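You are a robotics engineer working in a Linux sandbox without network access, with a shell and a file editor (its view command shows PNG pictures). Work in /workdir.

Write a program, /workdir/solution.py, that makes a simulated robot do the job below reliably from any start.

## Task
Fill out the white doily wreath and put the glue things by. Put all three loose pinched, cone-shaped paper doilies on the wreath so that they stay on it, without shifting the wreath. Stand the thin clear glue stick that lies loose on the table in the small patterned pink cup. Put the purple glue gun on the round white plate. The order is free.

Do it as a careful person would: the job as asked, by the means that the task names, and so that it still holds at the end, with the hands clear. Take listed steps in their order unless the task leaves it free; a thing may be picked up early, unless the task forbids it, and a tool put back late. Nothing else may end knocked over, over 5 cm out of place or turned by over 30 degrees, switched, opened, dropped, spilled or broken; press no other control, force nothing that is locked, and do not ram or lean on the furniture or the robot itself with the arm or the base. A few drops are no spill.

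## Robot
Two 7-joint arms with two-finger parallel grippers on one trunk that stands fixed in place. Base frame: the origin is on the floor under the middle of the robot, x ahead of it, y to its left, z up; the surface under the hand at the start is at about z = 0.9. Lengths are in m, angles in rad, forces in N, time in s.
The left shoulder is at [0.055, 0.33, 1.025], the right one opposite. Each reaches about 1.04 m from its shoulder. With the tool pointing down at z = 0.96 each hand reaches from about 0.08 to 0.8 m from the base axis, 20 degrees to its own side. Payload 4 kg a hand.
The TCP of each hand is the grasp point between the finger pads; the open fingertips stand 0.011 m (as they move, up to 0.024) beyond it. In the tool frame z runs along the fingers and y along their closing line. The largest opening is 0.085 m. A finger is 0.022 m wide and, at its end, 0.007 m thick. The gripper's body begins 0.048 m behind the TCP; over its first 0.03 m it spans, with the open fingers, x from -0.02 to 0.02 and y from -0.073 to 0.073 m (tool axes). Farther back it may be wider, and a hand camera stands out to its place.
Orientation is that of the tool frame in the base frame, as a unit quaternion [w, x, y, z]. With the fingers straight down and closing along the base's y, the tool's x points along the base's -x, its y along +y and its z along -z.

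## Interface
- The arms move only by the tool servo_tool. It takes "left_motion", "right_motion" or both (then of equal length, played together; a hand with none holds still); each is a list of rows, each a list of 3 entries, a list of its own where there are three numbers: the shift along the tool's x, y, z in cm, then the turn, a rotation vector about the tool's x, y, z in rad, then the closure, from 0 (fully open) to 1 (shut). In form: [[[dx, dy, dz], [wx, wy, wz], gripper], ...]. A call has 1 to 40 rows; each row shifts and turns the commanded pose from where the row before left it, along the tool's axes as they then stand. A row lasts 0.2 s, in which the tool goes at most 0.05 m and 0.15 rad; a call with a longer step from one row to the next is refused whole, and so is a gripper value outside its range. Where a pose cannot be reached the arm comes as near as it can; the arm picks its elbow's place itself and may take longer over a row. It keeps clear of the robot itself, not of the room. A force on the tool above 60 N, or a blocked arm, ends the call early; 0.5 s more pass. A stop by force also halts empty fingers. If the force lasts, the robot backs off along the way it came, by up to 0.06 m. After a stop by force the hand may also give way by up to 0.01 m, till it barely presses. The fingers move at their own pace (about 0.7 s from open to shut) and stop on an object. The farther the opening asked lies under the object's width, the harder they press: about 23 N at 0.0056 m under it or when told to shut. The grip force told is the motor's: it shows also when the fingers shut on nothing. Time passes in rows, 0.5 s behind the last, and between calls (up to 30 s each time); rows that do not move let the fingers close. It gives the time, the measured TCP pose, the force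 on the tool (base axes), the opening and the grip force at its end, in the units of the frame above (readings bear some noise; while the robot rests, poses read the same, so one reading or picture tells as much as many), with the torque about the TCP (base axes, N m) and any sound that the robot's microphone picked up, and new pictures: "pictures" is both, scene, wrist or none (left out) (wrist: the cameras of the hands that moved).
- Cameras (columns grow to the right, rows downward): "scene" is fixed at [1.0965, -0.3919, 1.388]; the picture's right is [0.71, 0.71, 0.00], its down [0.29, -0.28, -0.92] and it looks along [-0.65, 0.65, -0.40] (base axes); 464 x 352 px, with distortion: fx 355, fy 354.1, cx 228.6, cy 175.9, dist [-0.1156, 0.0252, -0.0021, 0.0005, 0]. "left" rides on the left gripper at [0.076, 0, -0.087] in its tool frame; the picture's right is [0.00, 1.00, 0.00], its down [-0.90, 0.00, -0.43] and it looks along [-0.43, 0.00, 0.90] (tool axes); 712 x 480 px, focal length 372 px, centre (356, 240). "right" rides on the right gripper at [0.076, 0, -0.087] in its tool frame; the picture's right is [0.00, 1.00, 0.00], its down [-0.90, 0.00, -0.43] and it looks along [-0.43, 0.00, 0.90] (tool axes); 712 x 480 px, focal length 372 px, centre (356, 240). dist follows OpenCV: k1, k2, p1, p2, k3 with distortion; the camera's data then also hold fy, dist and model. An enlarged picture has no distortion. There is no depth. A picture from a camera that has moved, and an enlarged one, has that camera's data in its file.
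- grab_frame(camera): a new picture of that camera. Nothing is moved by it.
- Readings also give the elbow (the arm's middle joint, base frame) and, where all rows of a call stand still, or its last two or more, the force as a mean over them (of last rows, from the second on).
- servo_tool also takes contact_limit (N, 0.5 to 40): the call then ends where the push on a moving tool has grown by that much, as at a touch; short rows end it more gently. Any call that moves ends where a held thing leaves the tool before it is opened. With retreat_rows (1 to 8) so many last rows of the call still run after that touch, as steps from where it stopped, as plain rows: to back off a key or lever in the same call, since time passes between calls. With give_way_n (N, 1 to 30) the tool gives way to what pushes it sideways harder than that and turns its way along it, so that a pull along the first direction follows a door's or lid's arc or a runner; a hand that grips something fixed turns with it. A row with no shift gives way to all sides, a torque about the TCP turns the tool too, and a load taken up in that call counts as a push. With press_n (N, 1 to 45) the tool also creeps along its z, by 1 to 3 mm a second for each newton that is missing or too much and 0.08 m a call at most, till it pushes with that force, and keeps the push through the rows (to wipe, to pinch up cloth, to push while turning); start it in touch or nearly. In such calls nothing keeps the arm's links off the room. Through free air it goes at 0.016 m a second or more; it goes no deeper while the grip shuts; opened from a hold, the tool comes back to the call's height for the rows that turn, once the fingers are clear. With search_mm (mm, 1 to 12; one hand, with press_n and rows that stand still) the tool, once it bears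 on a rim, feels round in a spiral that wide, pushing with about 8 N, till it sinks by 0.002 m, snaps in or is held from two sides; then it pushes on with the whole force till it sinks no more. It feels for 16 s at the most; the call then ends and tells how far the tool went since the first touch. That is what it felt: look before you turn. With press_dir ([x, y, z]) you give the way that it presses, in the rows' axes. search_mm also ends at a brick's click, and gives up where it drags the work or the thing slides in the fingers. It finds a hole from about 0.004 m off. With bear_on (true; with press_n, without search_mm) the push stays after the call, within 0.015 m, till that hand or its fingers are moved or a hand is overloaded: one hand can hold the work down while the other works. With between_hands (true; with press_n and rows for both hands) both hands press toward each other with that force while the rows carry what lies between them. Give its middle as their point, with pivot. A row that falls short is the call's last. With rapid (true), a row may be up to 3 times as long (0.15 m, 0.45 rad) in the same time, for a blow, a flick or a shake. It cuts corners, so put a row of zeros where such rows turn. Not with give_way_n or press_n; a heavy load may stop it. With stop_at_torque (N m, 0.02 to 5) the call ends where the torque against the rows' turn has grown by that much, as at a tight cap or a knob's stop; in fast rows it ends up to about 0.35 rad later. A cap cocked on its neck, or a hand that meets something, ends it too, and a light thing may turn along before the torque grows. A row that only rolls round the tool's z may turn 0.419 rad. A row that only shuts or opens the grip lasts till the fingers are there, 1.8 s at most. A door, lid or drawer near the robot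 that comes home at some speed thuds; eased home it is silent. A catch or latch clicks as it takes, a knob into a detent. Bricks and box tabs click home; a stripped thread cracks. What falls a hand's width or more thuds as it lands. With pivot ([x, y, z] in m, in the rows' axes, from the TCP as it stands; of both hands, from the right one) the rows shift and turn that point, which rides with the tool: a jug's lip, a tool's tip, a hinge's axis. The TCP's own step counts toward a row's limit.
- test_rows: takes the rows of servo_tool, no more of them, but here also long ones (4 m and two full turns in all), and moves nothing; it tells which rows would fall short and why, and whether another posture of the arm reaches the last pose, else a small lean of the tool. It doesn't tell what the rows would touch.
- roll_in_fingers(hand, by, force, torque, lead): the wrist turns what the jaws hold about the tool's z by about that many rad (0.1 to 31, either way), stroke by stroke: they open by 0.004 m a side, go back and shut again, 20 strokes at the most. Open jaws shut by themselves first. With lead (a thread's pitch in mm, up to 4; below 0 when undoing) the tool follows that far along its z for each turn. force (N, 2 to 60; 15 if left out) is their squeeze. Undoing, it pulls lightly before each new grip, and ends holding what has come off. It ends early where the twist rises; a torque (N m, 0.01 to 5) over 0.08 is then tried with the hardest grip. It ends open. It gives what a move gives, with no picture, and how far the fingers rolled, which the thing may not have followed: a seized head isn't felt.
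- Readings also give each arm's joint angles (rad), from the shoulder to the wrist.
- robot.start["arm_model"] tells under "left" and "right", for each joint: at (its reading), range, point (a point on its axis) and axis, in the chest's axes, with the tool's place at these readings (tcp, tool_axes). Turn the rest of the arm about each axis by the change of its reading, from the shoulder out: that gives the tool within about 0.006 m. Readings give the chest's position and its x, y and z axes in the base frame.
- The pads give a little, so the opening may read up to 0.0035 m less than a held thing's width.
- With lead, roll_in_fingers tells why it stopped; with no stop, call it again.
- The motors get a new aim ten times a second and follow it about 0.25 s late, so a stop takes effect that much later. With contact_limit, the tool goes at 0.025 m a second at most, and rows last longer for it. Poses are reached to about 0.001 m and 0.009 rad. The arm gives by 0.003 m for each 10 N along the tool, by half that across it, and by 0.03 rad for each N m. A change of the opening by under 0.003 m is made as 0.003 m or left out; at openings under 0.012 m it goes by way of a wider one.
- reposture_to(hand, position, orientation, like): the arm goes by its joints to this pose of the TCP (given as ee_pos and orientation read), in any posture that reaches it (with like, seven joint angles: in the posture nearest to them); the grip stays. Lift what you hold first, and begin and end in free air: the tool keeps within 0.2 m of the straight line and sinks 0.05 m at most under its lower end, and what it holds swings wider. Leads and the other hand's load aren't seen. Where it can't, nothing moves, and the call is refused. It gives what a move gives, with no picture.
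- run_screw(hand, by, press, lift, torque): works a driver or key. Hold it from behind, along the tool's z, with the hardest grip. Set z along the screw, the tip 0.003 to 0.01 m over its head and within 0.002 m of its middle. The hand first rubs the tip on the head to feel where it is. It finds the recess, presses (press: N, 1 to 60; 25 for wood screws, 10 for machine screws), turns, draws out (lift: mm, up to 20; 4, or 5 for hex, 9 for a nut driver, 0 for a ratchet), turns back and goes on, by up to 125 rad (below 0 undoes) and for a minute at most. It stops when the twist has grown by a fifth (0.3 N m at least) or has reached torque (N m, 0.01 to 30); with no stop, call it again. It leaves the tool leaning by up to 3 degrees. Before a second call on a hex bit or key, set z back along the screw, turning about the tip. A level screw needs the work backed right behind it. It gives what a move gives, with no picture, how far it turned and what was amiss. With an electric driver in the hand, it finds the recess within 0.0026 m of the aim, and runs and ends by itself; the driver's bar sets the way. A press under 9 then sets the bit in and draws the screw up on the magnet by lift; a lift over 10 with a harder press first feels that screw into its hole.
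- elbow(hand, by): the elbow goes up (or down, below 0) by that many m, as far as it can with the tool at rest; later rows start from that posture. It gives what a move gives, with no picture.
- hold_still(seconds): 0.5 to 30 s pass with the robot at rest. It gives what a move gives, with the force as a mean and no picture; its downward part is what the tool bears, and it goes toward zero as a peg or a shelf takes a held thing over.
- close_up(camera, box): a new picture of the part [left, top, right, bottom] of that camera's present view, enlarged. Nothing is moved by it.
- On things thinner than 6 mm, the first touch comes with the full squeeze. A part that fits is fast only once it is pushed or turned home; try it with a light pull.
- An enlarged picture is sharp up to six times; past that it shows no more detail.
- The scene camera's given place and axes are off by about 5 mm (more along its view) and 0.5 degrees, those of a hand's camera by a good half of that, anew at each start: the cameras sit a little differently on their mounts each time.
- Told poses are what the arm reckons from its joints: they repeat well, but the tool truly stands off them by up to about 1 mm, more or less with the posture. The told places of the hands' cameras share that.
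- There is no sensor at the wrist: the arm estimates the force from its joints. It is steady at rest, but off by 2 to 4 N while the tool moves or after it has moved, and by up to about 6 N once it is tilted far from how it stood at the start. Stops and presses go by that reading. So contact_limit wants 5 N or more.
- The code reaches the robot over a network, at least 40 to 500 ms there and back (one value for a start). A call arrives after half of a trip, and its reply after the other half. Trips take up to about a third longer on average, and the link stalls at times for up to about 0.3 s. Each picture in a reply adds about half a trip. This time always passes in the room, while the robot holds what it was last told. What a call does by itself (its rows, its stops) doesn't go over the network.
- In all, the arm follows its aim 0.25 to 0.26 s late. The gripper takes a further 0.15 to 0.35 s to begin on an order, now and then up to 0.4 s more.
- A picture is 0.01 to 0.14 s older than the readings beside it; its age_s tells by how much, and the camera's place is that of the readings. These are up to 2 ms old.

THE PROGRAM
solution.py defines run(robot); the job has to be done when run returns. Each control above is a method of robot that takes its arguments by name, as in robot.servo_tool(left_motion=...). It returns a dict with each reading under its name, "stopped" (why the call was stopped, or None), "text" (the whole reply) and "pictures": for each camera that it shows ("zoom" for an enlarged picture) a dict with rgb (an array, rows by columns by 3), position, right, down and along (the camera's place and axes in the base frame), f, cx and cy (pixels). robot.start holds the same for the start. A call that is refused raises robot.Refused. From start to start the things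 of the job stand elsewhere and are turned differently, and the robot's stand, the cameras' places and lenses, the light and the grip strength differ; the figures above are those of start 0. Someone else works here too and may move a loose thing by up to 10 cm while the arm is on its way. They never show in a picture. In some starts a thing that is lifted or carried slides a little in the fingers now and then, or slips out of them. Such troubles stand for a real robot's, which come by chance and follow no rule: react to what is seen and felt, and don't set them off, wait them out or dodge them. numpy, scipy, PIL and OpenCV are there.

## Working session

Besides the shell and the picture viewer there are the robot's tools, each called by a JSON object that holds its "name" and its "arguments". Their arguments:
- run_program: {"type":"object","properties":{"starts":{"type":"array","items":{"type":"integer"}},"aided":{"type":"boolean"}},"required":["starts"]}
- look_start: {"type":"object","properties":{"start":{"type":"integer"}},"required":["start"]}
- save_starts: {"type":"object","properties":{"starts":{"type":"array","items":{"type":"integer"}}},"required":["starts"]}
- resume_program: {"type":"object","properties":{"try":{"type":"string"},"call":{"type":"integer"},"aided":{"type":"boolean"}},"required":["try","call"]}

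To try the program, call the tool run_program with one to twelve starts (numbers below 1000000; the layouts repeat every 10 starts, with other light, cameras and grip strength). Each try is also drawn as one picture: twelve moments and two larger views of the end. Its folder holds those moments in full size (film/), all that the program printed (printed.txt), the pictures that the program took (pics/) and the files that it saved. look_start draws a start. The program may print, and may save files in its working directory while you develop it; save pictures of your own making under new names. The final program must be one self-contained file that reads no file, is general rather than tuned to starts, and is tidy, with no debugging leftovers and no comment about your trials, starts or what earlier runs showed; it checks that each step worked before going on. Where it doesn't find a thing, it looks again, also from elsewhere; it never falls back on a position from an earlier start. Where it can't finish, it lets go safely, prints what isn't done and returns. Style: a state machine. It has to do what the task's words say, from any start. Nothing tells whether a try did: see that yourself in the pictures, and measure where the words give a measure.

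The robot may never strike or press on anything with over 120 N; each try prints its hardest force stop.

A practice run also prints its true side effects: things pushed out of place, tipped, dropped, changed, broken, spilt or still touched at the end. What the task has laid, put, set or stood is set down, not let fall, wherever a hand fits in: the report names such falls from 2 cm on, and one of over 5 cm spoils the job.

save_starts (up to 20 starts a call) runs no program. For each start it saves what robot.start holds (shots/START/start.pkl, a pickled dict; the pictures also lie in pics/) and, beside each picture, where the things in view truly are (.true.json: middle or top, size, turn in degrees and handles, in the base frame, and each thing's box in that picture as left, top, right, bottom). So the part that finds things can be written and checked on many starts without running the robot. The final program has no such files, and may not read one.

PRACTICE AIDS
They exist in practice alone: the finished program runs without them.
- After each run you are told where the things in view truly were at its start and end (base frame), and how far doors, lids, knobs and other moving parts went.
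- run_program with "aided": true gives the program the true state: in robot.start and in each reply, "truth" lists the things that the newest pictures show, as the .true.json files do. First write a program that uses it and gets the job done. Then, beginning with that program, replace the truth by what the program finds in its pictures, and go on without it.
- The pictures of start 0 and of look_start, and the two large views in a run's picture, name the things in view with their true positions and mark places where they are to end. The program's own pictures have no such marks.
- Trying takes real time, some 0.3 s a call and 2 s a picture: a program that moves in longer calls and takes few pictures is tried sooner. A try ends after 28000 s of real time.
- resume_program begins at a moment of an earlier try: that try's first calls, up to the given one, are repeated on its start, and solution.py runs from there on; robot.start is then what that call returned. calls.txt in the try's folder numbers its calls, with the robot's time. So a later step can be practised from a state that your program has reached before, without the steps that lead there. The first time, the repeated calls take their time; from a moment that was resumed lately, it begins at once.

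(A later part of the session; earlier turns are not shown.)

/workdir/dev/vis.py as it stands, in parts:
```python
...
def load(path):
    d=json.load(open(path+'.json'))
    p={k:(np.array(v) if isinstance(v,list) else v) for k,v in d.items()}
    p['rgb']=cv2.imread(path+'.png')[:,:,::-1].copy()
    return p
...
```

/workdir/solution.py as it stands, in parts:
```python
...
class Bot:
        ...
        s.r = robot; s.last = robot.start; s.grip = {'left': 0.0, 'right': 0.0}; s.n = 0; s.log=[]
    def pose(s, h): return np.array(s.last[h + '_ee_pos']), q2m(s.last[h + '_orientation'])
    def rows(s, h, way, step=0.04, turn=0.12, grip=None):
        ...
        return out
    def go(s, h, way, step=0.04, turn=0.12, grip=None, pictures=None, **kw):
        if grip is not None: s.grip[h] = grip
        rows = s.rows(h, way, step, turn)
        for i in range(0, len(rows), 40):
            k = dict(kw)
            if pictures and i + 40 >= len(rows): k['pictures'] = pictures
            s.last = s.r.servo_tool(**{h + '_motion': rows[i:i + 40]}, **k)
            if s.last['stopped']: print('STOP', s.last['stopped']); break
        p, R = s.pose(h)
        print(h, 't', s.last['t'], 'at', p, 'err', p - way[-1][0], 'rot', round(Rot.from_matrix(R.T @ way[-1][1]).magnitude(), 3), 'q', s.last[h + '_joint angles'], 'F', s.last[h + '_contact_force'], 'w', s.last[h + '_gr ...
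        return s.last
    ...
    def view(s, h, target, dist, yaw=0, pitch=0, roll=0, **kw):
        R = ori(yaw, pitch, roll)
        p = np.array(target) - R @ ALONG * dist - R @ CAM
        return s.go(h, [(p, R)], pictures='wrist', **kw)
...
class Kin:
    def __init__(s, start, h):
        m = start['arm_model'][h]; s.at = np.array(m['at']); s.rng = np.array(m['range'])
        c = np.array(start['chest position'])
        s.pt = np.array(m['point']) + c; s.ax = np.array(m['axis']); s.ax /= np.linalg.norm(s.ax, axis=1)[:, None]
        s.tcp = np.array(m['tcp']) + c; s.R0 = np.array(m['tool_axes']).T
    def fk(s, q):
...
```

```bash
cd /workdir; mkdir -p src; cat > src/a_core.py <<'E'
"""Doilies onto the wreath, the loose glue stick into the cup, the glue gun onto the plate.

The left hand does the work and scans the table by stereo with its own camera; the right hand
stands aside and lends its camera when the stick goes into the cup.  Metres, radians, base frame.
"""
from collections import Counter
from types import SimpleNamespace

import cv2
import numpy as np
from scipy import ndimage
from scipy.spatial import cKDTree

UP = np.array([0.0, 0.0, 1.0])

# The hand, in its tool frame.
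MAX_OPENING = 0.085
FINGERTIP = 0.024
HALF_PAD = 0.011
WRIST = 0.31
CAMERA = np.array([0.076, 0.0, -0.087])
CAMERA_AXIS = np.array([-0.43, 0.0, 0.903])

# The things of the job; heights count from the table.
TABLE = 0.9
RING_RADIUS, RING_HEIGHT, WREATH_RADIUS = 0.117, 0.09, 0.215
PLATE_RADIUS, PLATE_HEIGHT = 0.099, 0.02
CUP_RADIUS, CUP_HEIGHT, CUP_FLOOR = 0.023, 0.07, 0.004
STICK_LENGTH, STICK_RADIUS = 0.102, 0.0035
DOILIES = 3


class Setback(Exception):
    """A step did not work out; the state machine looks again and retries."""


# ---------------------------------------------------------------- geometry

def unit(v):
    return np.asarray(v, float) / np.linalg.norm(v)


def heading(angle):
    return np.array([np.cos(angle), np.sin(angle), 0.0])


def bearing(v):
    return float(np.arctan2(v[1], v[0]))


def at_height(p, z):
    return np.array([p[0], p[1], z])


def apart(a, b):
    """Horizontal distance."""
    return np.linalg.norm(np.asarray(a)[..., :2] - np.asarray(b)[..., :2], axis=-1)


def rotation(vector):
    return cv2.Rodrigues(np.asarray(vector, float))[0]


def rotation_vector(R):
    return cv2.Rodrigues(R)[0].ravel()


def from_quaternion(q):
    w, x, y, z = unit(q)
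    return np.array([[1 - 2 * (y * y + z * z), 2 * (x * y - z * w), 2 * (x * z + y * w)],
                     [2 * (x * y + z * w), 1 - 2 * (x * x + z * z), 2 * (y * z - x * w)],
                     [2 * (x * z - y * w), 2 * (y * z + x * w), 1 - 2 * (x * x + y * y)]])


def to_quaternion(R):
    v = rotation_vector(R)
    angle = np.linalg.norm(v)
    return [float(np.cos(angle / 2))] + (v * np.sinc(angle / (2 * np.pi)) / 2).tolist()


def tool_frame(closing, fingers):
    z = unit(fingers)
    y = unit(closing - z * (closing @ z))
    return np.column_stack([np.cross(y, z), y, z])


def leaning_frame(camera_side, lean):
    """Fingers down, camera toward the bearing camera_side, fingers leant that way by lean."""
    h = heading(camera_side)
    return tool_frame(np.cross(-UP, h), np.sin(lean) * h - np.cos(lean) * UP)


def thin_out(points, cell, least=1):
    """The mean point of each cubic cell that holds at least so many points."""
    if len(points) == 0:
        return points
    keys = np.floor(points / cell).astype(np.int64) @ [1 << 40, 1 << 20, 1]
    _, index, count = np.unique(keys, return_inverse=True, return_counts=True)
    sums = np.column_stack([np.bincount(index, points[:, k]) for k in range(3)])
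    return (sums / count[:, None])[count >= least]


def fingertip_reach(opening):
    """How far the fingertips stand beyond the TCP; they swing forward as they shut."""
    return FINGERTIP - 0.0571 + np.sqrt(0.0571 ** 2 - (opening / 2 - 0.005) ** 2)


def hand_boxes(opening):
    """Boxes (low corner, high corner) that enclose the hand: fingers first, then the rest."""
    half, tip = opening / 2, fingertip_reach(opening)
    span = 0.058 + 0.18 * opening
    side = [([-HALF_PAD, half, tip - 0.02], [HALF_PAD, half + 0.008, tip]),
            ([-HALF_PAD, half, tip - 0.04], [HALF_PAD, half + 0.015, tip - 0.02]),
            ([-0.018, max(half - 0.012, 0.0), -0.048], [0.018, half + 0.034, tip - 0.04])]
    mirror = [([lo[0], -hi[1], lo[2]], [hi[0], -lo[1], hi[2]]) for lo, hi in side]
    rest = [([-0.02, -span, -0.08], [0.02, span, -0.048]),
            ([-0.04, -span, -0.12], [0.04, span, -0.08]),
            ([-0.046, -0.046, -WRIST], [0.046, 0.046, -0.12]),
            ([0.04, -0.03, -0.125], [0.098, 0.03, -0.075])]
    return np.array(side + mirror + rest)


def hand_points(opening, fingertips=True):
    """Points that fill the hand, about 12 mm apart."""
    grids = []
    for k, (lo, hi) in enumerate(hand_boxes(opening)):
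        if fingertips or k not in (0, 1, 3, 4):
            axes = [np.linspace(a, b, int(np.ceil((b - a) / 0.012)) + 1) for a, b in zip(lo, hi)]
            grids.append(np.stack(np.meshgrid(*axes), -1).reshape(-1, 3))
    return np.vstack(grids)


# ---------------------------------------------------------------- arms

class Kinematics:
    """Joint model of one arm, solved for its elbow-up posture."""

    def __init__(self, start, hand):
        model = start["arm_model"][hand]
        origin, axes = np.array(start["chest position"]), np.array(start["chest axes"])
        self.zero, self.range = np.array(model["at"]), np.array(model["range"])
        self.points = np.array(model["point"]) @ axes + origin
        self.axes = np.array([unit(a) for a in model["axis"]]) @ axes
        self.tcp = np.array(model["tcp"]) @ axes + origin
        self.frame = (np.array(model["tool_axes"]) @ axes).T
        self.shoulder = self.points[1]

    def forward(self, q):
        R, t, axes, points = np.eye(3), np.zeros(3), [], []
        for axis, point, angle in zip(self.axes, self.points, q - self.zero):
            axes.append(R @ axis)
            points.append(R @ point + t)
            R = R @ rotation(axis * angle)
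            t = points[-1] - R @ point
        return R @ self.tcp + t, R @ self.frame, np.array(axes), np.array(points)

    def solve(self, p, R):
        """Joint angles for a pose, and their least distance from a joint's end (<0: no reach)."""
        wrist = p - WRIST * R[:, 2] - self.shoulder
        q = np.array([bearing(wrist) * self.axes[0, 2], 0.3, 0, 1.3, 0, 1.5, 0])
        _, R0, axes, _ = self.forward(q)
        roll = R0.T @ R[:, 0]
        q[6] = bearing(roll) * np.sign(axes[6] @ R0[:, 2])
        if not 0.235 < np.linalg.norm(wrist) < 0.725:
            return q, -1.0
        for _ in range(30):
            p1, R1, axes, points = self.forward(q)
            error = np.r_[p - p1, rotation_vector(R @ R1.T)]
            if np.abs(error).max() < 5e-4:
                return q, float(min((q - self.range[:, 0]).min(), (self.range[:, 1] - q).min()))
            J = np.vstack([np.cross(axes, p1 - points).T, axes.T])
            J[:, 2] = 0
            step = J.T @ np.linalg.solve(J @ J.T + 3e-4 * np.eye(6), error)
            q = np.clip(q + step * min(1, 0.5 / np.abs(step).max()), *self.range.T)
        return q, -1.0

    def ease(self, *poses):
        """How far all these poses stay from the joints' ends and the trunk, as an angle."""
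        least = 0.5
        for p, R in poses:
            for point in (p - WRIST * R[:, 2], p + R @ CAMERA):
                if apart(point, [-0.05, 0.0]) < 0.16:
                    return -1.0
            q, margin = self.solve(p, R)
            least = min(least, margin, abs(q[5]) - 0.15)
            if least < 0:
                break
        return least


class Arm:
    """One arm, moved by poses of its TCP.  Both arms share the newest reply in `link`."""

    def __init__(self, link, hand):
        self.link, self.hand = link, hand
        self.model = Kinematics(link.robot.start, hand)
        self.closure = 0.0

    def read(self, name):
        return self.link.reply[f"{self.hand}_{name}"]

    @property
    def position(self):
        return np.array(self.read("ee_pos"))

    @property
    def frame(self):
        return from_quaternion(self.read("orientation"))

    @property
    def width(self):
        return self.read("grip_width")

    @property
    def stopped(self):
        return self.link.reply.get("stopped")

    def play(self, rows, picture=False, **options):
        for first in range(0, len(rows), 40):
            if picture and first + 40 >= len(rows):
                options["pictures"] = "wrist"
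            self.link.reply = self.link.robot.servo_tool(
                **{f"{self.hand}_motion": rows[first:first + 40]}, **options)
            if self.stopped:
                break

    def move(self, *poses, step=0.04, turn=0.13, picture=False, **options):
        """Go through the poses along straight lines; tell whether the last one was reached."""
        p, R, rows = self.position, self.frame, []
        for p1, R1 in poses:
            spin = rotation_vector(R.T @ R1)
            n = int(np.ceil(max(np.linalg.norm(p1 - p) / step, np.linalg.norm(spin) / turn, 1e-6)))
            for _ in range(n):
                rows.append([(100 * R.T @ (p1 - p) / n).tolist(), (spin / n).tolist(), self.closure])
                R = R @ rotation(spin / n)
            p = p1
        if picture:
            rows.append([[0, 0, 0], [0, 0, 0], self.closure])
        self.play(rows, picture, **options)
        return self.is_at(*poses[-1])

    def is_at(self, p, R):
        return (np.linalg.norm(self.position - p) < 0.006
                and np.linalg.norm(rotation_vector(self.frame.T @ R)) < 0.04)

    def swing(self, start, end):
        """Poses on the straight line between two, turned the way round that the joints allow."""
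        (qa, ok_a), (qb, ok_b) = self.model.solve(*start), self.model.solve(*end)
        if min(ok_a, ok_b) < 0:
            return [end]
        n = int(np.abs(qb - qa).max() / 0.5) + 1
        return [(start[0] + (end[0] - start[0]) * k / n, self.model.forward(qa + (qb - qa) * k / n)[1])
                for k in range(1, n)] + [end]

    def reposture(self, p, R):
        """Go to a pose in free air by the joints, into the elbow-up posture."""
        try:
            self.link.reply = self.link.robot.reposture_to(
                hand=self.hand, position=p.tolist(), orientation=to_quaternion(R),
                like=self.model.solve(p, R)[0].tolist())
        except self.link.robot.Refused:
            return False
        return self.is_at(p, R)

    def set_opening(self, opening):
        """The opening that the fingers take during the next move."""
        self.closure = float(np.clip(1 - opening / MAX_OPENING, 0, 1))

    def grip(self, opening, picture=False):
        self.set_opening(opening)
        self.play([[[0, 0, 0], [0, 0, 0], self.closure]], picture)

    def picture(self):
        """What the hand's camera sees now."""
        pictures = self.link.reply.get("pictures") or {}
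        if self.hand not in pictures:
            pictures = self.link.robot.grab_frame(camera=self.hand)["pictures"]
        return Picture(pictures[self.hand], self.position, self.frame, self.width)

    def viewpoint(self, target, distance):
        """The easiest pose from which the camera looks down on target."""
        best = None
        for shorter in (0.0, 0.04, 0.08, 0.12):
            for lean in np.radians([25, 15, 35, 5, 45, -5, 55]):
                for veer in (0.0, 0.6, -0.6):
                    R = leaning_frame(bearing(target - self.model.shoulder) + veer, lean)
                    p = target - R @ (CAMERA_AXIS * max(distance - shorter, 0.2) + CAMERA)
                    ease = self.model.ease((p + 0.03 * UP, R))
                    if ease > 0.22:
                        return p, R
                    if best is None or ease > best[0]:
                        best = ease, p, R
        if best[0] < 0:
            raise Setback("no view of that place is in reach")
        return best[1:]
E
cat > src/b_vision.py <<'E'


# ---------------------------------------------------------------- pictures

class Picture:
    """A hand camera's picture with its geometry and its pixels sorted by colour."""

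    def __init__(self, data, tcp, frame, opening):
        self.rgb = np.ascontiguousarray(data["rgb"][..., :3])
        self.position = np.array(data["position"], float)
        u, _, v = np.linalg.svd(np.array([data["right"], data["down"], data["along"]], float))
        self.R = u @ v
        self.K = np.array([[data["f"], 0, data["cx"] - 0.5], [0, data["f"], data["cy"] - 0.5], [0, 0, 1]])
        self.size = self.rgb.shape[1::-1]
        self.valid = ~self.own_fingers(tcp, frame, opening)
        self.grey = cv2.cvtColor(self.rgb, cv2.COLOR_RGB2GRAY).astype(np.float32)
        self.sort_colours()

    def own_fingers(self, tcp, frame, opening):
        mask = np.zeros(self.rgb.shape[:2], np.uint8)
        for lo, hi in hand_boxes(opening)[:6]:
            corners = np.stack(np.meshgrid(*zip(lo, hi)), -1).reshape(-1, 3)
            outline = self.project(corners @ frame.T + tcp).astype(np.int32)
            cv2.fillConvexPoly(mask, cv2.convexHull(outline), 1)
        return cv2.dilate(mask, disc(16)) > 0

    def sort_colours(self):
        """paleness runs from 0 on the wood to 1 on white; the wood nearby sets its scale."""
        r, g, b = cv2.split(cv2.GaussianBlur(self.rgb.astype(np.float32), (0, 0), 0.9))
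        yellow = (g - b) / (g + 8)
        red = (r - g) / (r + 8)
        seen = self.valid & (g > 70)
        high = np.percentile(yellow[seen], 90) if seen.any() else 0.4
        wood = (seen & (yellow > max(0.5 * high, 0.17))).astype(np.float32)
        smooth = lambda a: cv2.blur(cv2.blur(a, (61, 61)), (61, 61))
        level = (smooth(yellow * wood) + 0.01 * max(high, 0.3)) / (smooth(wood) + 0.01)
        self.paleness = np.clip((level - yellow) / (0.8 * level), 0, 1)
        self.purple = self.valid & (b - g > 0.16 * b + 6) & (r - g > 0.1 * r + 4)
        self.pink = self.valid & ~self.purple & (red > 0.17) & (red > 1.2 * yellow) & (r > 90)
        self.wood = self.valid & (self.paleness < 0.5)
        self.pale = self.valid & ~self.wood & ~self.purple & ~self.pink
        self.blue = b

    def project(self, points):
        q = (np.asarray(points) - self.position) @ self.R.T @ self.K.T
        return q[..., :2] / np.maximum(q[..., 2:], 1e-3)

    def lift(self, u, v, z):
        """The points at height z that the pixels (u, v) show."""
        rays = np.stack([u, v, np.ones_like(u)], -1) @ np.linalg.inv(self.K).T @ self.R
        return self.position + rays * ((z - self.position[2]) / np.minimum(rays[..., 2], -1e-3))[..., None]

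    def sample(self, layer, points):
        """The values of a layer where the points show; 0 outside the picture."""
        u, v = np.round(self.project(points)).astype(int).T
        inside = (u >= 0) & (u < self.size[0]) & (v >= 0) & (v < self.size[1])
        return layer[v * inside, u * inside] * inside

    def homography(self, origin, across, down):
        """From the coordinates of a plane to pixels."""
        return self.K @ self.R @ np.column_stack([across, down, origin - self.position])


def disc(radius):
    return cv2.getStructuringElement(cv2.MORPH_ELLIPSE, (2 * int(radius) + 1,) * 2)


class Chart:
    """A square patch of a plane, level unless told otherwise, on which pictures are laid out to scale."""

    def __init__(self, centre, half, cell, across=(1, 0, 0), down=(0, 1, 0)):
        self.n, self.cell = 2 * int(half / cell) + 1, cell
        self.across, self.down = np.multiply(across, cell), np.multiply(down, cell)
        self.origin = centre - (self.n // 2) * (self.across + self.down)

    def lay(self, picture, layer):
        H = picture.homography(self.origin, self.across, self.down)
        return cv2.warpPerspective(layer.astype(np.float32), H, (self.n, self.n),
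                                   flags=cv2.INTER_LINEAR | cv2.WARP_INVERSE_MAP)

    def points(self, rows, columns):
        return self.origin + np.multiply.outer(columns, self.across) + np.multiply.outer(rows, self.down)

    def ring(self, inner, outer):
        """A kernel that averages between two radii."""
        k = int(outer / self.cell) + 1
        r = np.hypot(*np.mgrid[-k:k + 1, -k:k + 1]) * self.cell
        kernel = ((r >= inner) & (r <= outer)).astype(np.float32)
        return kernel / kernel.sum()

    def average(self, layer, seen, inner, outer):
        """Round each cell, the mean of layer between two radii, and the share of that in view."""
        kernel = self.ring(inner, outer)
        share = cv2.filter2D(seen, -1, kernel, borderType=cv2.BORDER_CONSTANT)
        total = cv2.filter2D(layer * seen, -1, kernel, borderType=cv2.BORDER_CONSTANT)
        return total / np.maximum(share, 0.02), share

    def peak(self, score):
        row, column = np.unravel_index(np.argmax(score), score.shape)
        return self.points(row, column), float(score[row, column])


def heights_by_stereo(reference, others):
    """The height of what each pixel shows, by a sweep of level planes, and whether it is sure."""
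    above = reference.position[2] - TABLE
    baseline = max(np.linalg.norm(o.position - reference.position) for o in others)
    step = 0.6 / (reference.K[0, 0] * baseline)
    nearness = np.arange(1 / (above + 0.12), 1 / max(above - 0.2, 0.1), step)
    box = lambda a: cv2.blur(a, (7, 7))
    level = lambda p, z: p.homography(z * UP, [1, 0, 0], [0, 1, 0])
    a = reference.grey - 128
    mean_a = box(a)
    spread_a = box(a * a) - mean_a ** 2 + 3
    scores = np.empty((len(nearness),) + a.shape, np.float32)
    for k, z in enumerate(reference.position[2] - 1 / nearness):
        to_plane, total = np.linalg.inv(level(reference, z)), 0
        for other in others:
            b = cv2.warpPerspective(other.grey, level(other, z) @ to_plane, reference.size,
                                    flags=cv2.INTER_LINEAR | cv2.WARP_INVERSE_MAP) - 128
            mean_b = box(b)
            match = (box(a * b) - mean_a * mean_b) / np.sqrt(spread_a * (box(b * b) - mean_b ** 2 + 3))
            total = total + np.maximum(match, 0.1)
        scores[k] = cv2.blur(total / len(others), (3, 3))
    best = scores.argmax(0)
    inner = np.clip(best, 1, len(nearness) - 2)
    before, top, after = (np.take_along_axis(scores, (inner + d)[None], 0)[0] for d in (-1, 0, 1))
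    shift = np.clip(0.5 * (after - before) / np.maximum(2 * top - before - after, 1e-4), -0.5, 0.5)
    z = reference.position[2] - 1 / (nearness[0] + step * (inner + shift))
    sure = reference.valid & (best == inner) & (top > 0.66)
    levels = np.where(sure, inner * 2, -8).astype(np.int16)
    cv2.filterSpeckles(levels, -8, 60, 3)
    return z, levels > 0
E
cat > dev/e2.py <<'E'

def run(robot):
    np.set_printoptions(precision=4, suppress=True, linewidth=200)
    link = SimpleNamespace(robot=robot, reply=robot.start)
    L, Rr = Arm(link, 'left'), Arm(link, 'right')
    d = np.radians
    known = {}
    def T(name):
        for t in link.reply.get('truth', []): known[t['name']] = t
        return known.get(name)
    def log(tag, *names):
        print(tag, 't', link.reply['t'], L.position, 'w', L.width, 'F', L.read('contact_force'), np.round(L.read('joint angles'), 2), (L.stopped or '')[:60])
        for n in names: print('     ', n, {k: v for k, v in (T(n) or {}).items() if k in ('centre', 'yaw', 'tilt', 'foot_top_z', 'now', 'corners')})
    def go(p, R, **k):
        ok = L.move(*L.swing((L.position, L.frame), (p, R)), **k)
        if not ok: print('SHORT', p, L.position, link.reply['text'][-400:])
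        T('')
    def scan(t, dist, b=0.035):
        p, R = L.viewpoint(np.array(t), dist)
        go(p, R, picture=True); log('scan')
        go(p + b * R[:, 1], R, picture=True)
        go(p + b * unit(at_height(R[:, 0], 0)), R, picture=True)
    T('')
    print(Rr.reposture(np.array([0.36, -0.42, 1.22]), leaning_frame(d(30), d(25))))
    print(L.reposture(*L.viewpoint(np.array([0.56, 0.22, 0.9]), 0.45)))
    scan([0.58, 0.22, 0.9], 0.45)
    scan([0.25, 0.17, 0.9], 0.45)
    s = T('glue stick'); c = np.array(s['centre']); cup = np.array(T('small cup')['centre'])
    scan(c, 0.27)
    u = heading(d(s['yaw']))
    R = leaning_frame(d(s['yaw']) - np.pi, 0); g = c + 0.02 * u
    L.set_opening(0.03)
    go(at_height(g, 1.02), R, picture=True)
    L.move((at_height(g, 0.94), R)); L.move((at_height(g, 0.918), R), step=0.002, contact_limit=5); log('touch')
    L.move((L.position + 0.001 * UP, R)); L.grip(0, picture=True); log('grip', 'glue stick')
    z = L.position[2]
    c2 = c + [0.075, 0.055, 0]; u2 = heading(d(-130)); R2 = leaning_frame(d(-130), 0); g2 = c2 - 0.02 * u2
    L.move((at_height(g, z + 0.015), R), (at_height(g2, z + 0.015), R2), (at_height(g2, z + 0.001), R2), step=0.02, picture=True); log('relaid', 'glue stick')
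    L.grip(0.016); L.grip(0.03)
    L.move((at_height(g2, 1.05), R2), picture=True); log('up', 'glue stick')
    s = T('glue stick'); c = np.array(s['centre']); u = heading(d(s['yaw'])); u *= np.sign(u @ u2)
    R = leaning_frame(bearing(u), d(45)); G = at_height(c - (0.051 - 0.015) * u, 0.9)
    corner = np.array([-HALF_PAD, 0, FINGERTIP]); p = G - R @ corner
    print('ease', L.model.ease((p, R)))
    go(p + 0.1 * UP, R, picture=True)
    L.move((p + 0.015 * UP, R)); L.move((p - 0.006 * UP, R), step=0.002, contact_limit=5); log('touch'); print(p)
    L.move((L.position + 0.001 * UP, R)); L.grip(0, picture=True); log('grip', 'glue stick')
    tip = R.T @ (at_height(c + 0.051 * u, 0.9035) - L.position)
    L.move((L.position + 0.13 * UP, R), step=0.02, picture=True); log('lift', 'glue stick')
    Ri = leaning_frame(d(35), d(-45))
    over = at_height(cup, 0.99) - Ri @ tip
    print('ease', L.model.ease((over, Ri)))
    Ro = leaning_frame(d(125) - np.pi, d(-15)); po = at_height(cup, 0.99) - Ro @ (CAMERA + 0.3 * CAMERA_AXIS)
    print('observer', po, Rr.model.solve(po, Ro), Rr.move(*Rr.swing((Rr.position, Rr.frame), (po, Ro)), picture=True))
    go(over + 0.02 * UP, Ri, picture=True, step=0.025); log('over', 'glue stick')
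    L.move((over, Ri), picture=True); robot.grab_frame(camera='right')
    L.move((over - (0.99 - 0.906) * UP, Ri), step=0.005, contact_limit=5, picture=True); log('in', 'glue stick', 'small cup'); robot.grab_frame(camera='right')
    L.grip(0.022, picture=True); log('open', 'glue stick', 'small cup')
    L.move((L.position - 0.06 * Ri[:, 2], Ri), (L.position - 0.06 * Ri[:, 2] + 0.08 * UP, Ri), step=0.02, picture=True); log('away', 'glue stick', 'small cup'); robot.grab_frame(camera='right')
    L.set_opening(0.085)
    scan(cup, 0.27)
    gun = T('hot glue gun'); c = np.array(gun['centre']); e = heading(d(gun['yaw'])); plate = np.array(T('side plate')['centre'])
    scan(c, 0.27)
    R = leaning_frame(bearing(e), 0); g = at_height(c + 0.005 * e, 0.962)
    L.set_opening(0.06)
    go(g + 0.09 * UP, R, picture=True)
    L.move((g, R), step=0.005, contact_limit=6); L.grip(0, picture=True); log('gun grip', 'hot glue gun', 'glue gun trigger')
    t = at_height(plate + 0.005 * e, 0.962)
    L.move((g + 0.04 * UP, R), (t + 0.04 * UP, R), step=0.02, picture=True); log('gun over', 'hot glue gun', 'glue gun cord')
    L.move((t, R), step=0.002, contact_limit=5, picture=True); log('gun down', 'hot glue gun', 'side plate')
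    L.grip(0.06, picture=True); log('gun open', 'hot glue gun')
    L.move((t + 0.12 * UP, R), step=0.02, picture=True); log('gun away', 'hot glue gun', 'side plate')
    L.set_opening(0.085)
    scan(plate, 0.3); log('end', 'hot glue gun', 'side plate', 'glue gun cord')
E
cat src/a_core.py src/b_vision.py dev/e2.py > solution.py; python3 - <<'E'
import pickle
exec(open('/workdir/solution.py').read())
np.set_printoptions(precision=3, suppress=True, linewidth=200)
st=pickle.load(open('/workdir/shots/3/start.pkl','rb'))
link=SimpleNamespace(robot=SimpleNamespace(start=st),reply=st)
L=Arm(link,'left'); Rr=Arm(link,'right'); d=np.radians
for t,dist in [([0.58,0.22,0.9],0.45),([0.25,0.17,0.9],0.45),([0.244,0.176,0.9],0.27),([0.228,0.328,0.92],0.27),([0.162,0.011,0.935],0.27),([0.808,0.1,0.93],0.27),([0.69,0.44,0.97],0.42)]:
    p,R=L.viewpoint(np.array(t),dist); print(t,p,np.degrees(np.arccos(-R[2,2])),L.model.solve(p,R))
print(Rr.model.solve(np.array([0.36, -0.42, 1.22]), leaning_frame(d(30), d(25))))
for cup in [(0.162,0.011),(0.166,-0.062),(0.312,0.089),(0.286,0.136)]:
  for a,l in [(-55,-15),(-55,-5),(125,55),(125,65),(110,60),(-80,-10)]:
    Ro = leaning_frame(d(a), d(l)); po = at_height(cup, 0.99) - Ro @ (CAMERA + 0.3 * CAMERA_AXIS)
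    print(cup,a,l,po,Rr.model.solve(po,Ro))
print(to_quaternion(from_quaternion([0,0,1,0])), leaning_frame(np.pi,0))
E
```

```text
[0.58, 0.22, 0.9] [0.552 0.226 1.239] 24.99999999999999 (array([ 0.203,  0.162,  0.   ,  1.155, -0.004,  1.389,  0.009]), 0.6532659311895272)
[0.25, 0.17, 0.9] [0.229 0.189 1.239] 24.99999999999999 (array([ 0.653, -0.494,  0.   ,  1.658, -0.027,  1.542,  0.059]), 0.5004575968334837)
[0.244, 0.176, 0.9] [0.221 0.196 1.059] 25.000000000000004 (array([ 0.645, -0.587,  0.   ,  2.271, -0.035,  1.022,  0.082]), 0.2592862308274837)
[0.228, 0.328, 0.92] [0.198 0.329 1.079] 25.000000000000004 (array([-0.258, -0.807,  0.   ,  2.239, -0.121,  1.29 ,  0.286]), 0.2920667460086328)
[0.162, 0.011, 0.935] [0.153 0.04  1.094] 25.000000000000004 (array([ 1.239, -0.33 ,  0.   ,  2.056, -0.02 ,  0.98 ,  0.046]), 0.47510722588230436)
[0.808, 0.1, 0.93] [0.779 0.109 1.089] 25.000000000000004 (array([ 0.295,  0.842,  0.   ,  0.522, -0.003,  1.341,  0.007]), 0.48726012781045447)
[0.69, 0.44, 0.97] [0.609 0.426 1.269] 34.999999999999986 (array([-0.176,  0.185,  0.   ,  1.114, -0.002,  1.232,  0.004]), 0.8098725953641726)
(array([-0.7  , -0.156,  0.   ,  1.536, -0.409,  1.602,  1.177]), 0.4401902646242142)
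(0.162, 0.011) -55 -15 [ 0.219 -0.07   1.154] (array([ 0.755, -0.076,  0.   ,  1.62 , -0.259,  1.559, -1.717]), 0.48284745214030145)
(0.162, 0.011) -55 -5 [ 0.201 -0.045  1.169] (array([ 1.027, -0.017,  0.   ,  1.488, -0.08 ,  1.635, -1.994]), 0.407315909067651)
(0.162, 0.011) 125 55 [ 0.231 -0.087  1.139] (array([ 0.105,  0.074,  0.   ,  1.917, -0.808,  1.699,  2.205]), 0.34293148778642246)
(0.162, 0.011) 125 65 [ 0.245 -0.107  1.116] (array([-0.024,  0.226,  0.   ,  1.989, -0.835,  1.748,  2.428]), 0.29406464096873886)
(0.162, 0.011) 110 60 [ 0.207 -0.114  1.128] (array([-0.153, -0.065,  0.   ,  2.179, -0.868,  1.67 ,  2.287]), 0.3516976271359935)
(0.162, 0.011) -80 -10 [ 0.177 -0.072  1.162] (array([ 1.014, -0.173,  0.   ,  1.657, -0.116,  1.527, -2.413]), 0.5147659443372739)
(0.166, -0.062) -55 -15 [ 0.223 -0.143  1.154] (array([ 0.521, -0.174,  0.   ,  1.702, -0.261,  1.635, -1.495]), 0.4068660025628241)
(0.166, -0.062) -55 -5 [ 0.205 -0.118  1.169] (array([ 0.861, -0.152,  0.   ,  1.608, -0.085,  1.664, -1.829]), 0.3784436461973224)
(0.166, -0.062) 125 55 [ 0.235 -0.16   1.139] (array([-0.122,  0.084,  0.   ,  1.907, -0.683,  1.841,  2.36 ]), 0.20091867891688753)
(0.166, -0.062) 125 65 [ 0.249 -0.18   1.116] (array([-0.228,  0.253,  0.   ,  1.951, -0.686,  1.869,  2.543]), 0.17300359206273974)
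(0.166, -0.062) 110 60 [ 0.211 -0.187  1.128] (array([-0.425, -0.006,  0.   ,  2.123, -0.696,  1.832,  2.457]), 0.21050156702720058)
(0.166, -0.062) -80 -10 [ 0.181 -0.145  1.162] (array([ 0.786, -0.305,  0.   ,  1.747, -0.143,  1.598, -2.193]), 0.4438200872267051)
(0.312, 0.089) -55 -15 [0.369 0.008 1.154] (array([ 0.652,  0.324,  0.   ,  1.154, -0.262,  1.65 , -1.634]), 0.39250484702002764)
(0.312, 0.089) -55 -5 [0.351 0.033 1.169] (array([ 0.834,  0.363,  0.   ,  1.02 , -0.086,  1.738, -1.809]), 0.30409145112677516)
(0.312, 0.089) 125 55 [ 0.381 -0.009  1.139] (array([ 0.235,  0.438,  0.   ,  1.422, -0.875,  1.696,  2.026]), 0.34619644028893637)
(0.312, 0.089) 125 65 [ 0.395 -0.029  1.116] (array([ 0.14 ,  0.546,  0.   ,  1.481, -0.964,  1.755,  2.191]), 0.28673790305810876)
(0.312, 0.089) 110 60 [ 0.357 -0.036  1.128] (array([ 0.105,  0.274,  0.   ,  1.786, -1.   ,  1.521,  2.111]), 0.5215237097800431)
(0.312, 0.089) -80 -10 [0.327 0.006 1.162] (array([ 0.795,  0.197,  0.   ,  1.281, -0.142,  1.561, -2.197]), 0.48066948510034746)
(0.286, 0.136) -55 -15 [0.343 0.055 1.154] (array([ 0.768,  0.353,  0.   ,  1.112, -0.259,  1.632, -1.75 ]), 0.4098665401726831)
(0.286, 0.136) -55 -5 [0.325 0.08  1.169] (array([ 0.94 ,  0.42 ,  0.   ,  0.935, -0.084,  1.758, -1.917]), 0.284070775262403)
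(0.286, 0.136) 125 55 [0.355 0.038 1.139] (array([ 0.345,  0.412,  0.   ,  1.463, -0.912,  1.604,  1.971]), 0.4381695397091703)
(0.286, 0.136) 125 65 [0.369 0.018 1.116] (array([ 0.244,  0.511,  0.   ,  1.542, -1.015,  1.663,  2.162]), 0.37871072613846835)
(0.286, 0.136) 110 60 [0.331 0.011 1.128] (array([ 0.238,  0.236,  0.   ,  1.838, -1.058,  1.413,  2.063]), 0.6290480765851394)
(0.286, 0.136) -80 -10 [0.301 0.053 1.162] (array([ 0.919,  0.244,  0.   ,  1.221, -0.128,  1.558, -2.322]), 0.48376884319978686)
[6.123233995736766e-17, 0.0, 1.0, 0.0] [[-1.  0. -0.]
 [ 0.  1.  0.]
 [ 0.  0. -1.]]
```

```bash
cd /workdir; sed -i 's/d(-15)); po = at_height(cup, 0.99) - Ro @ (CAMERA + 0.3 \* CAMERA_AXIS)/d(-20)); po = at_height(cup, 0.99) - Ro @ (CAMERA + 0.37 * CAMERA_AXIS)/' dev/e2.py; cat src/a_core.py src/b_vision.py dev/e2.py > solution.py
```

```text
(no output)
```

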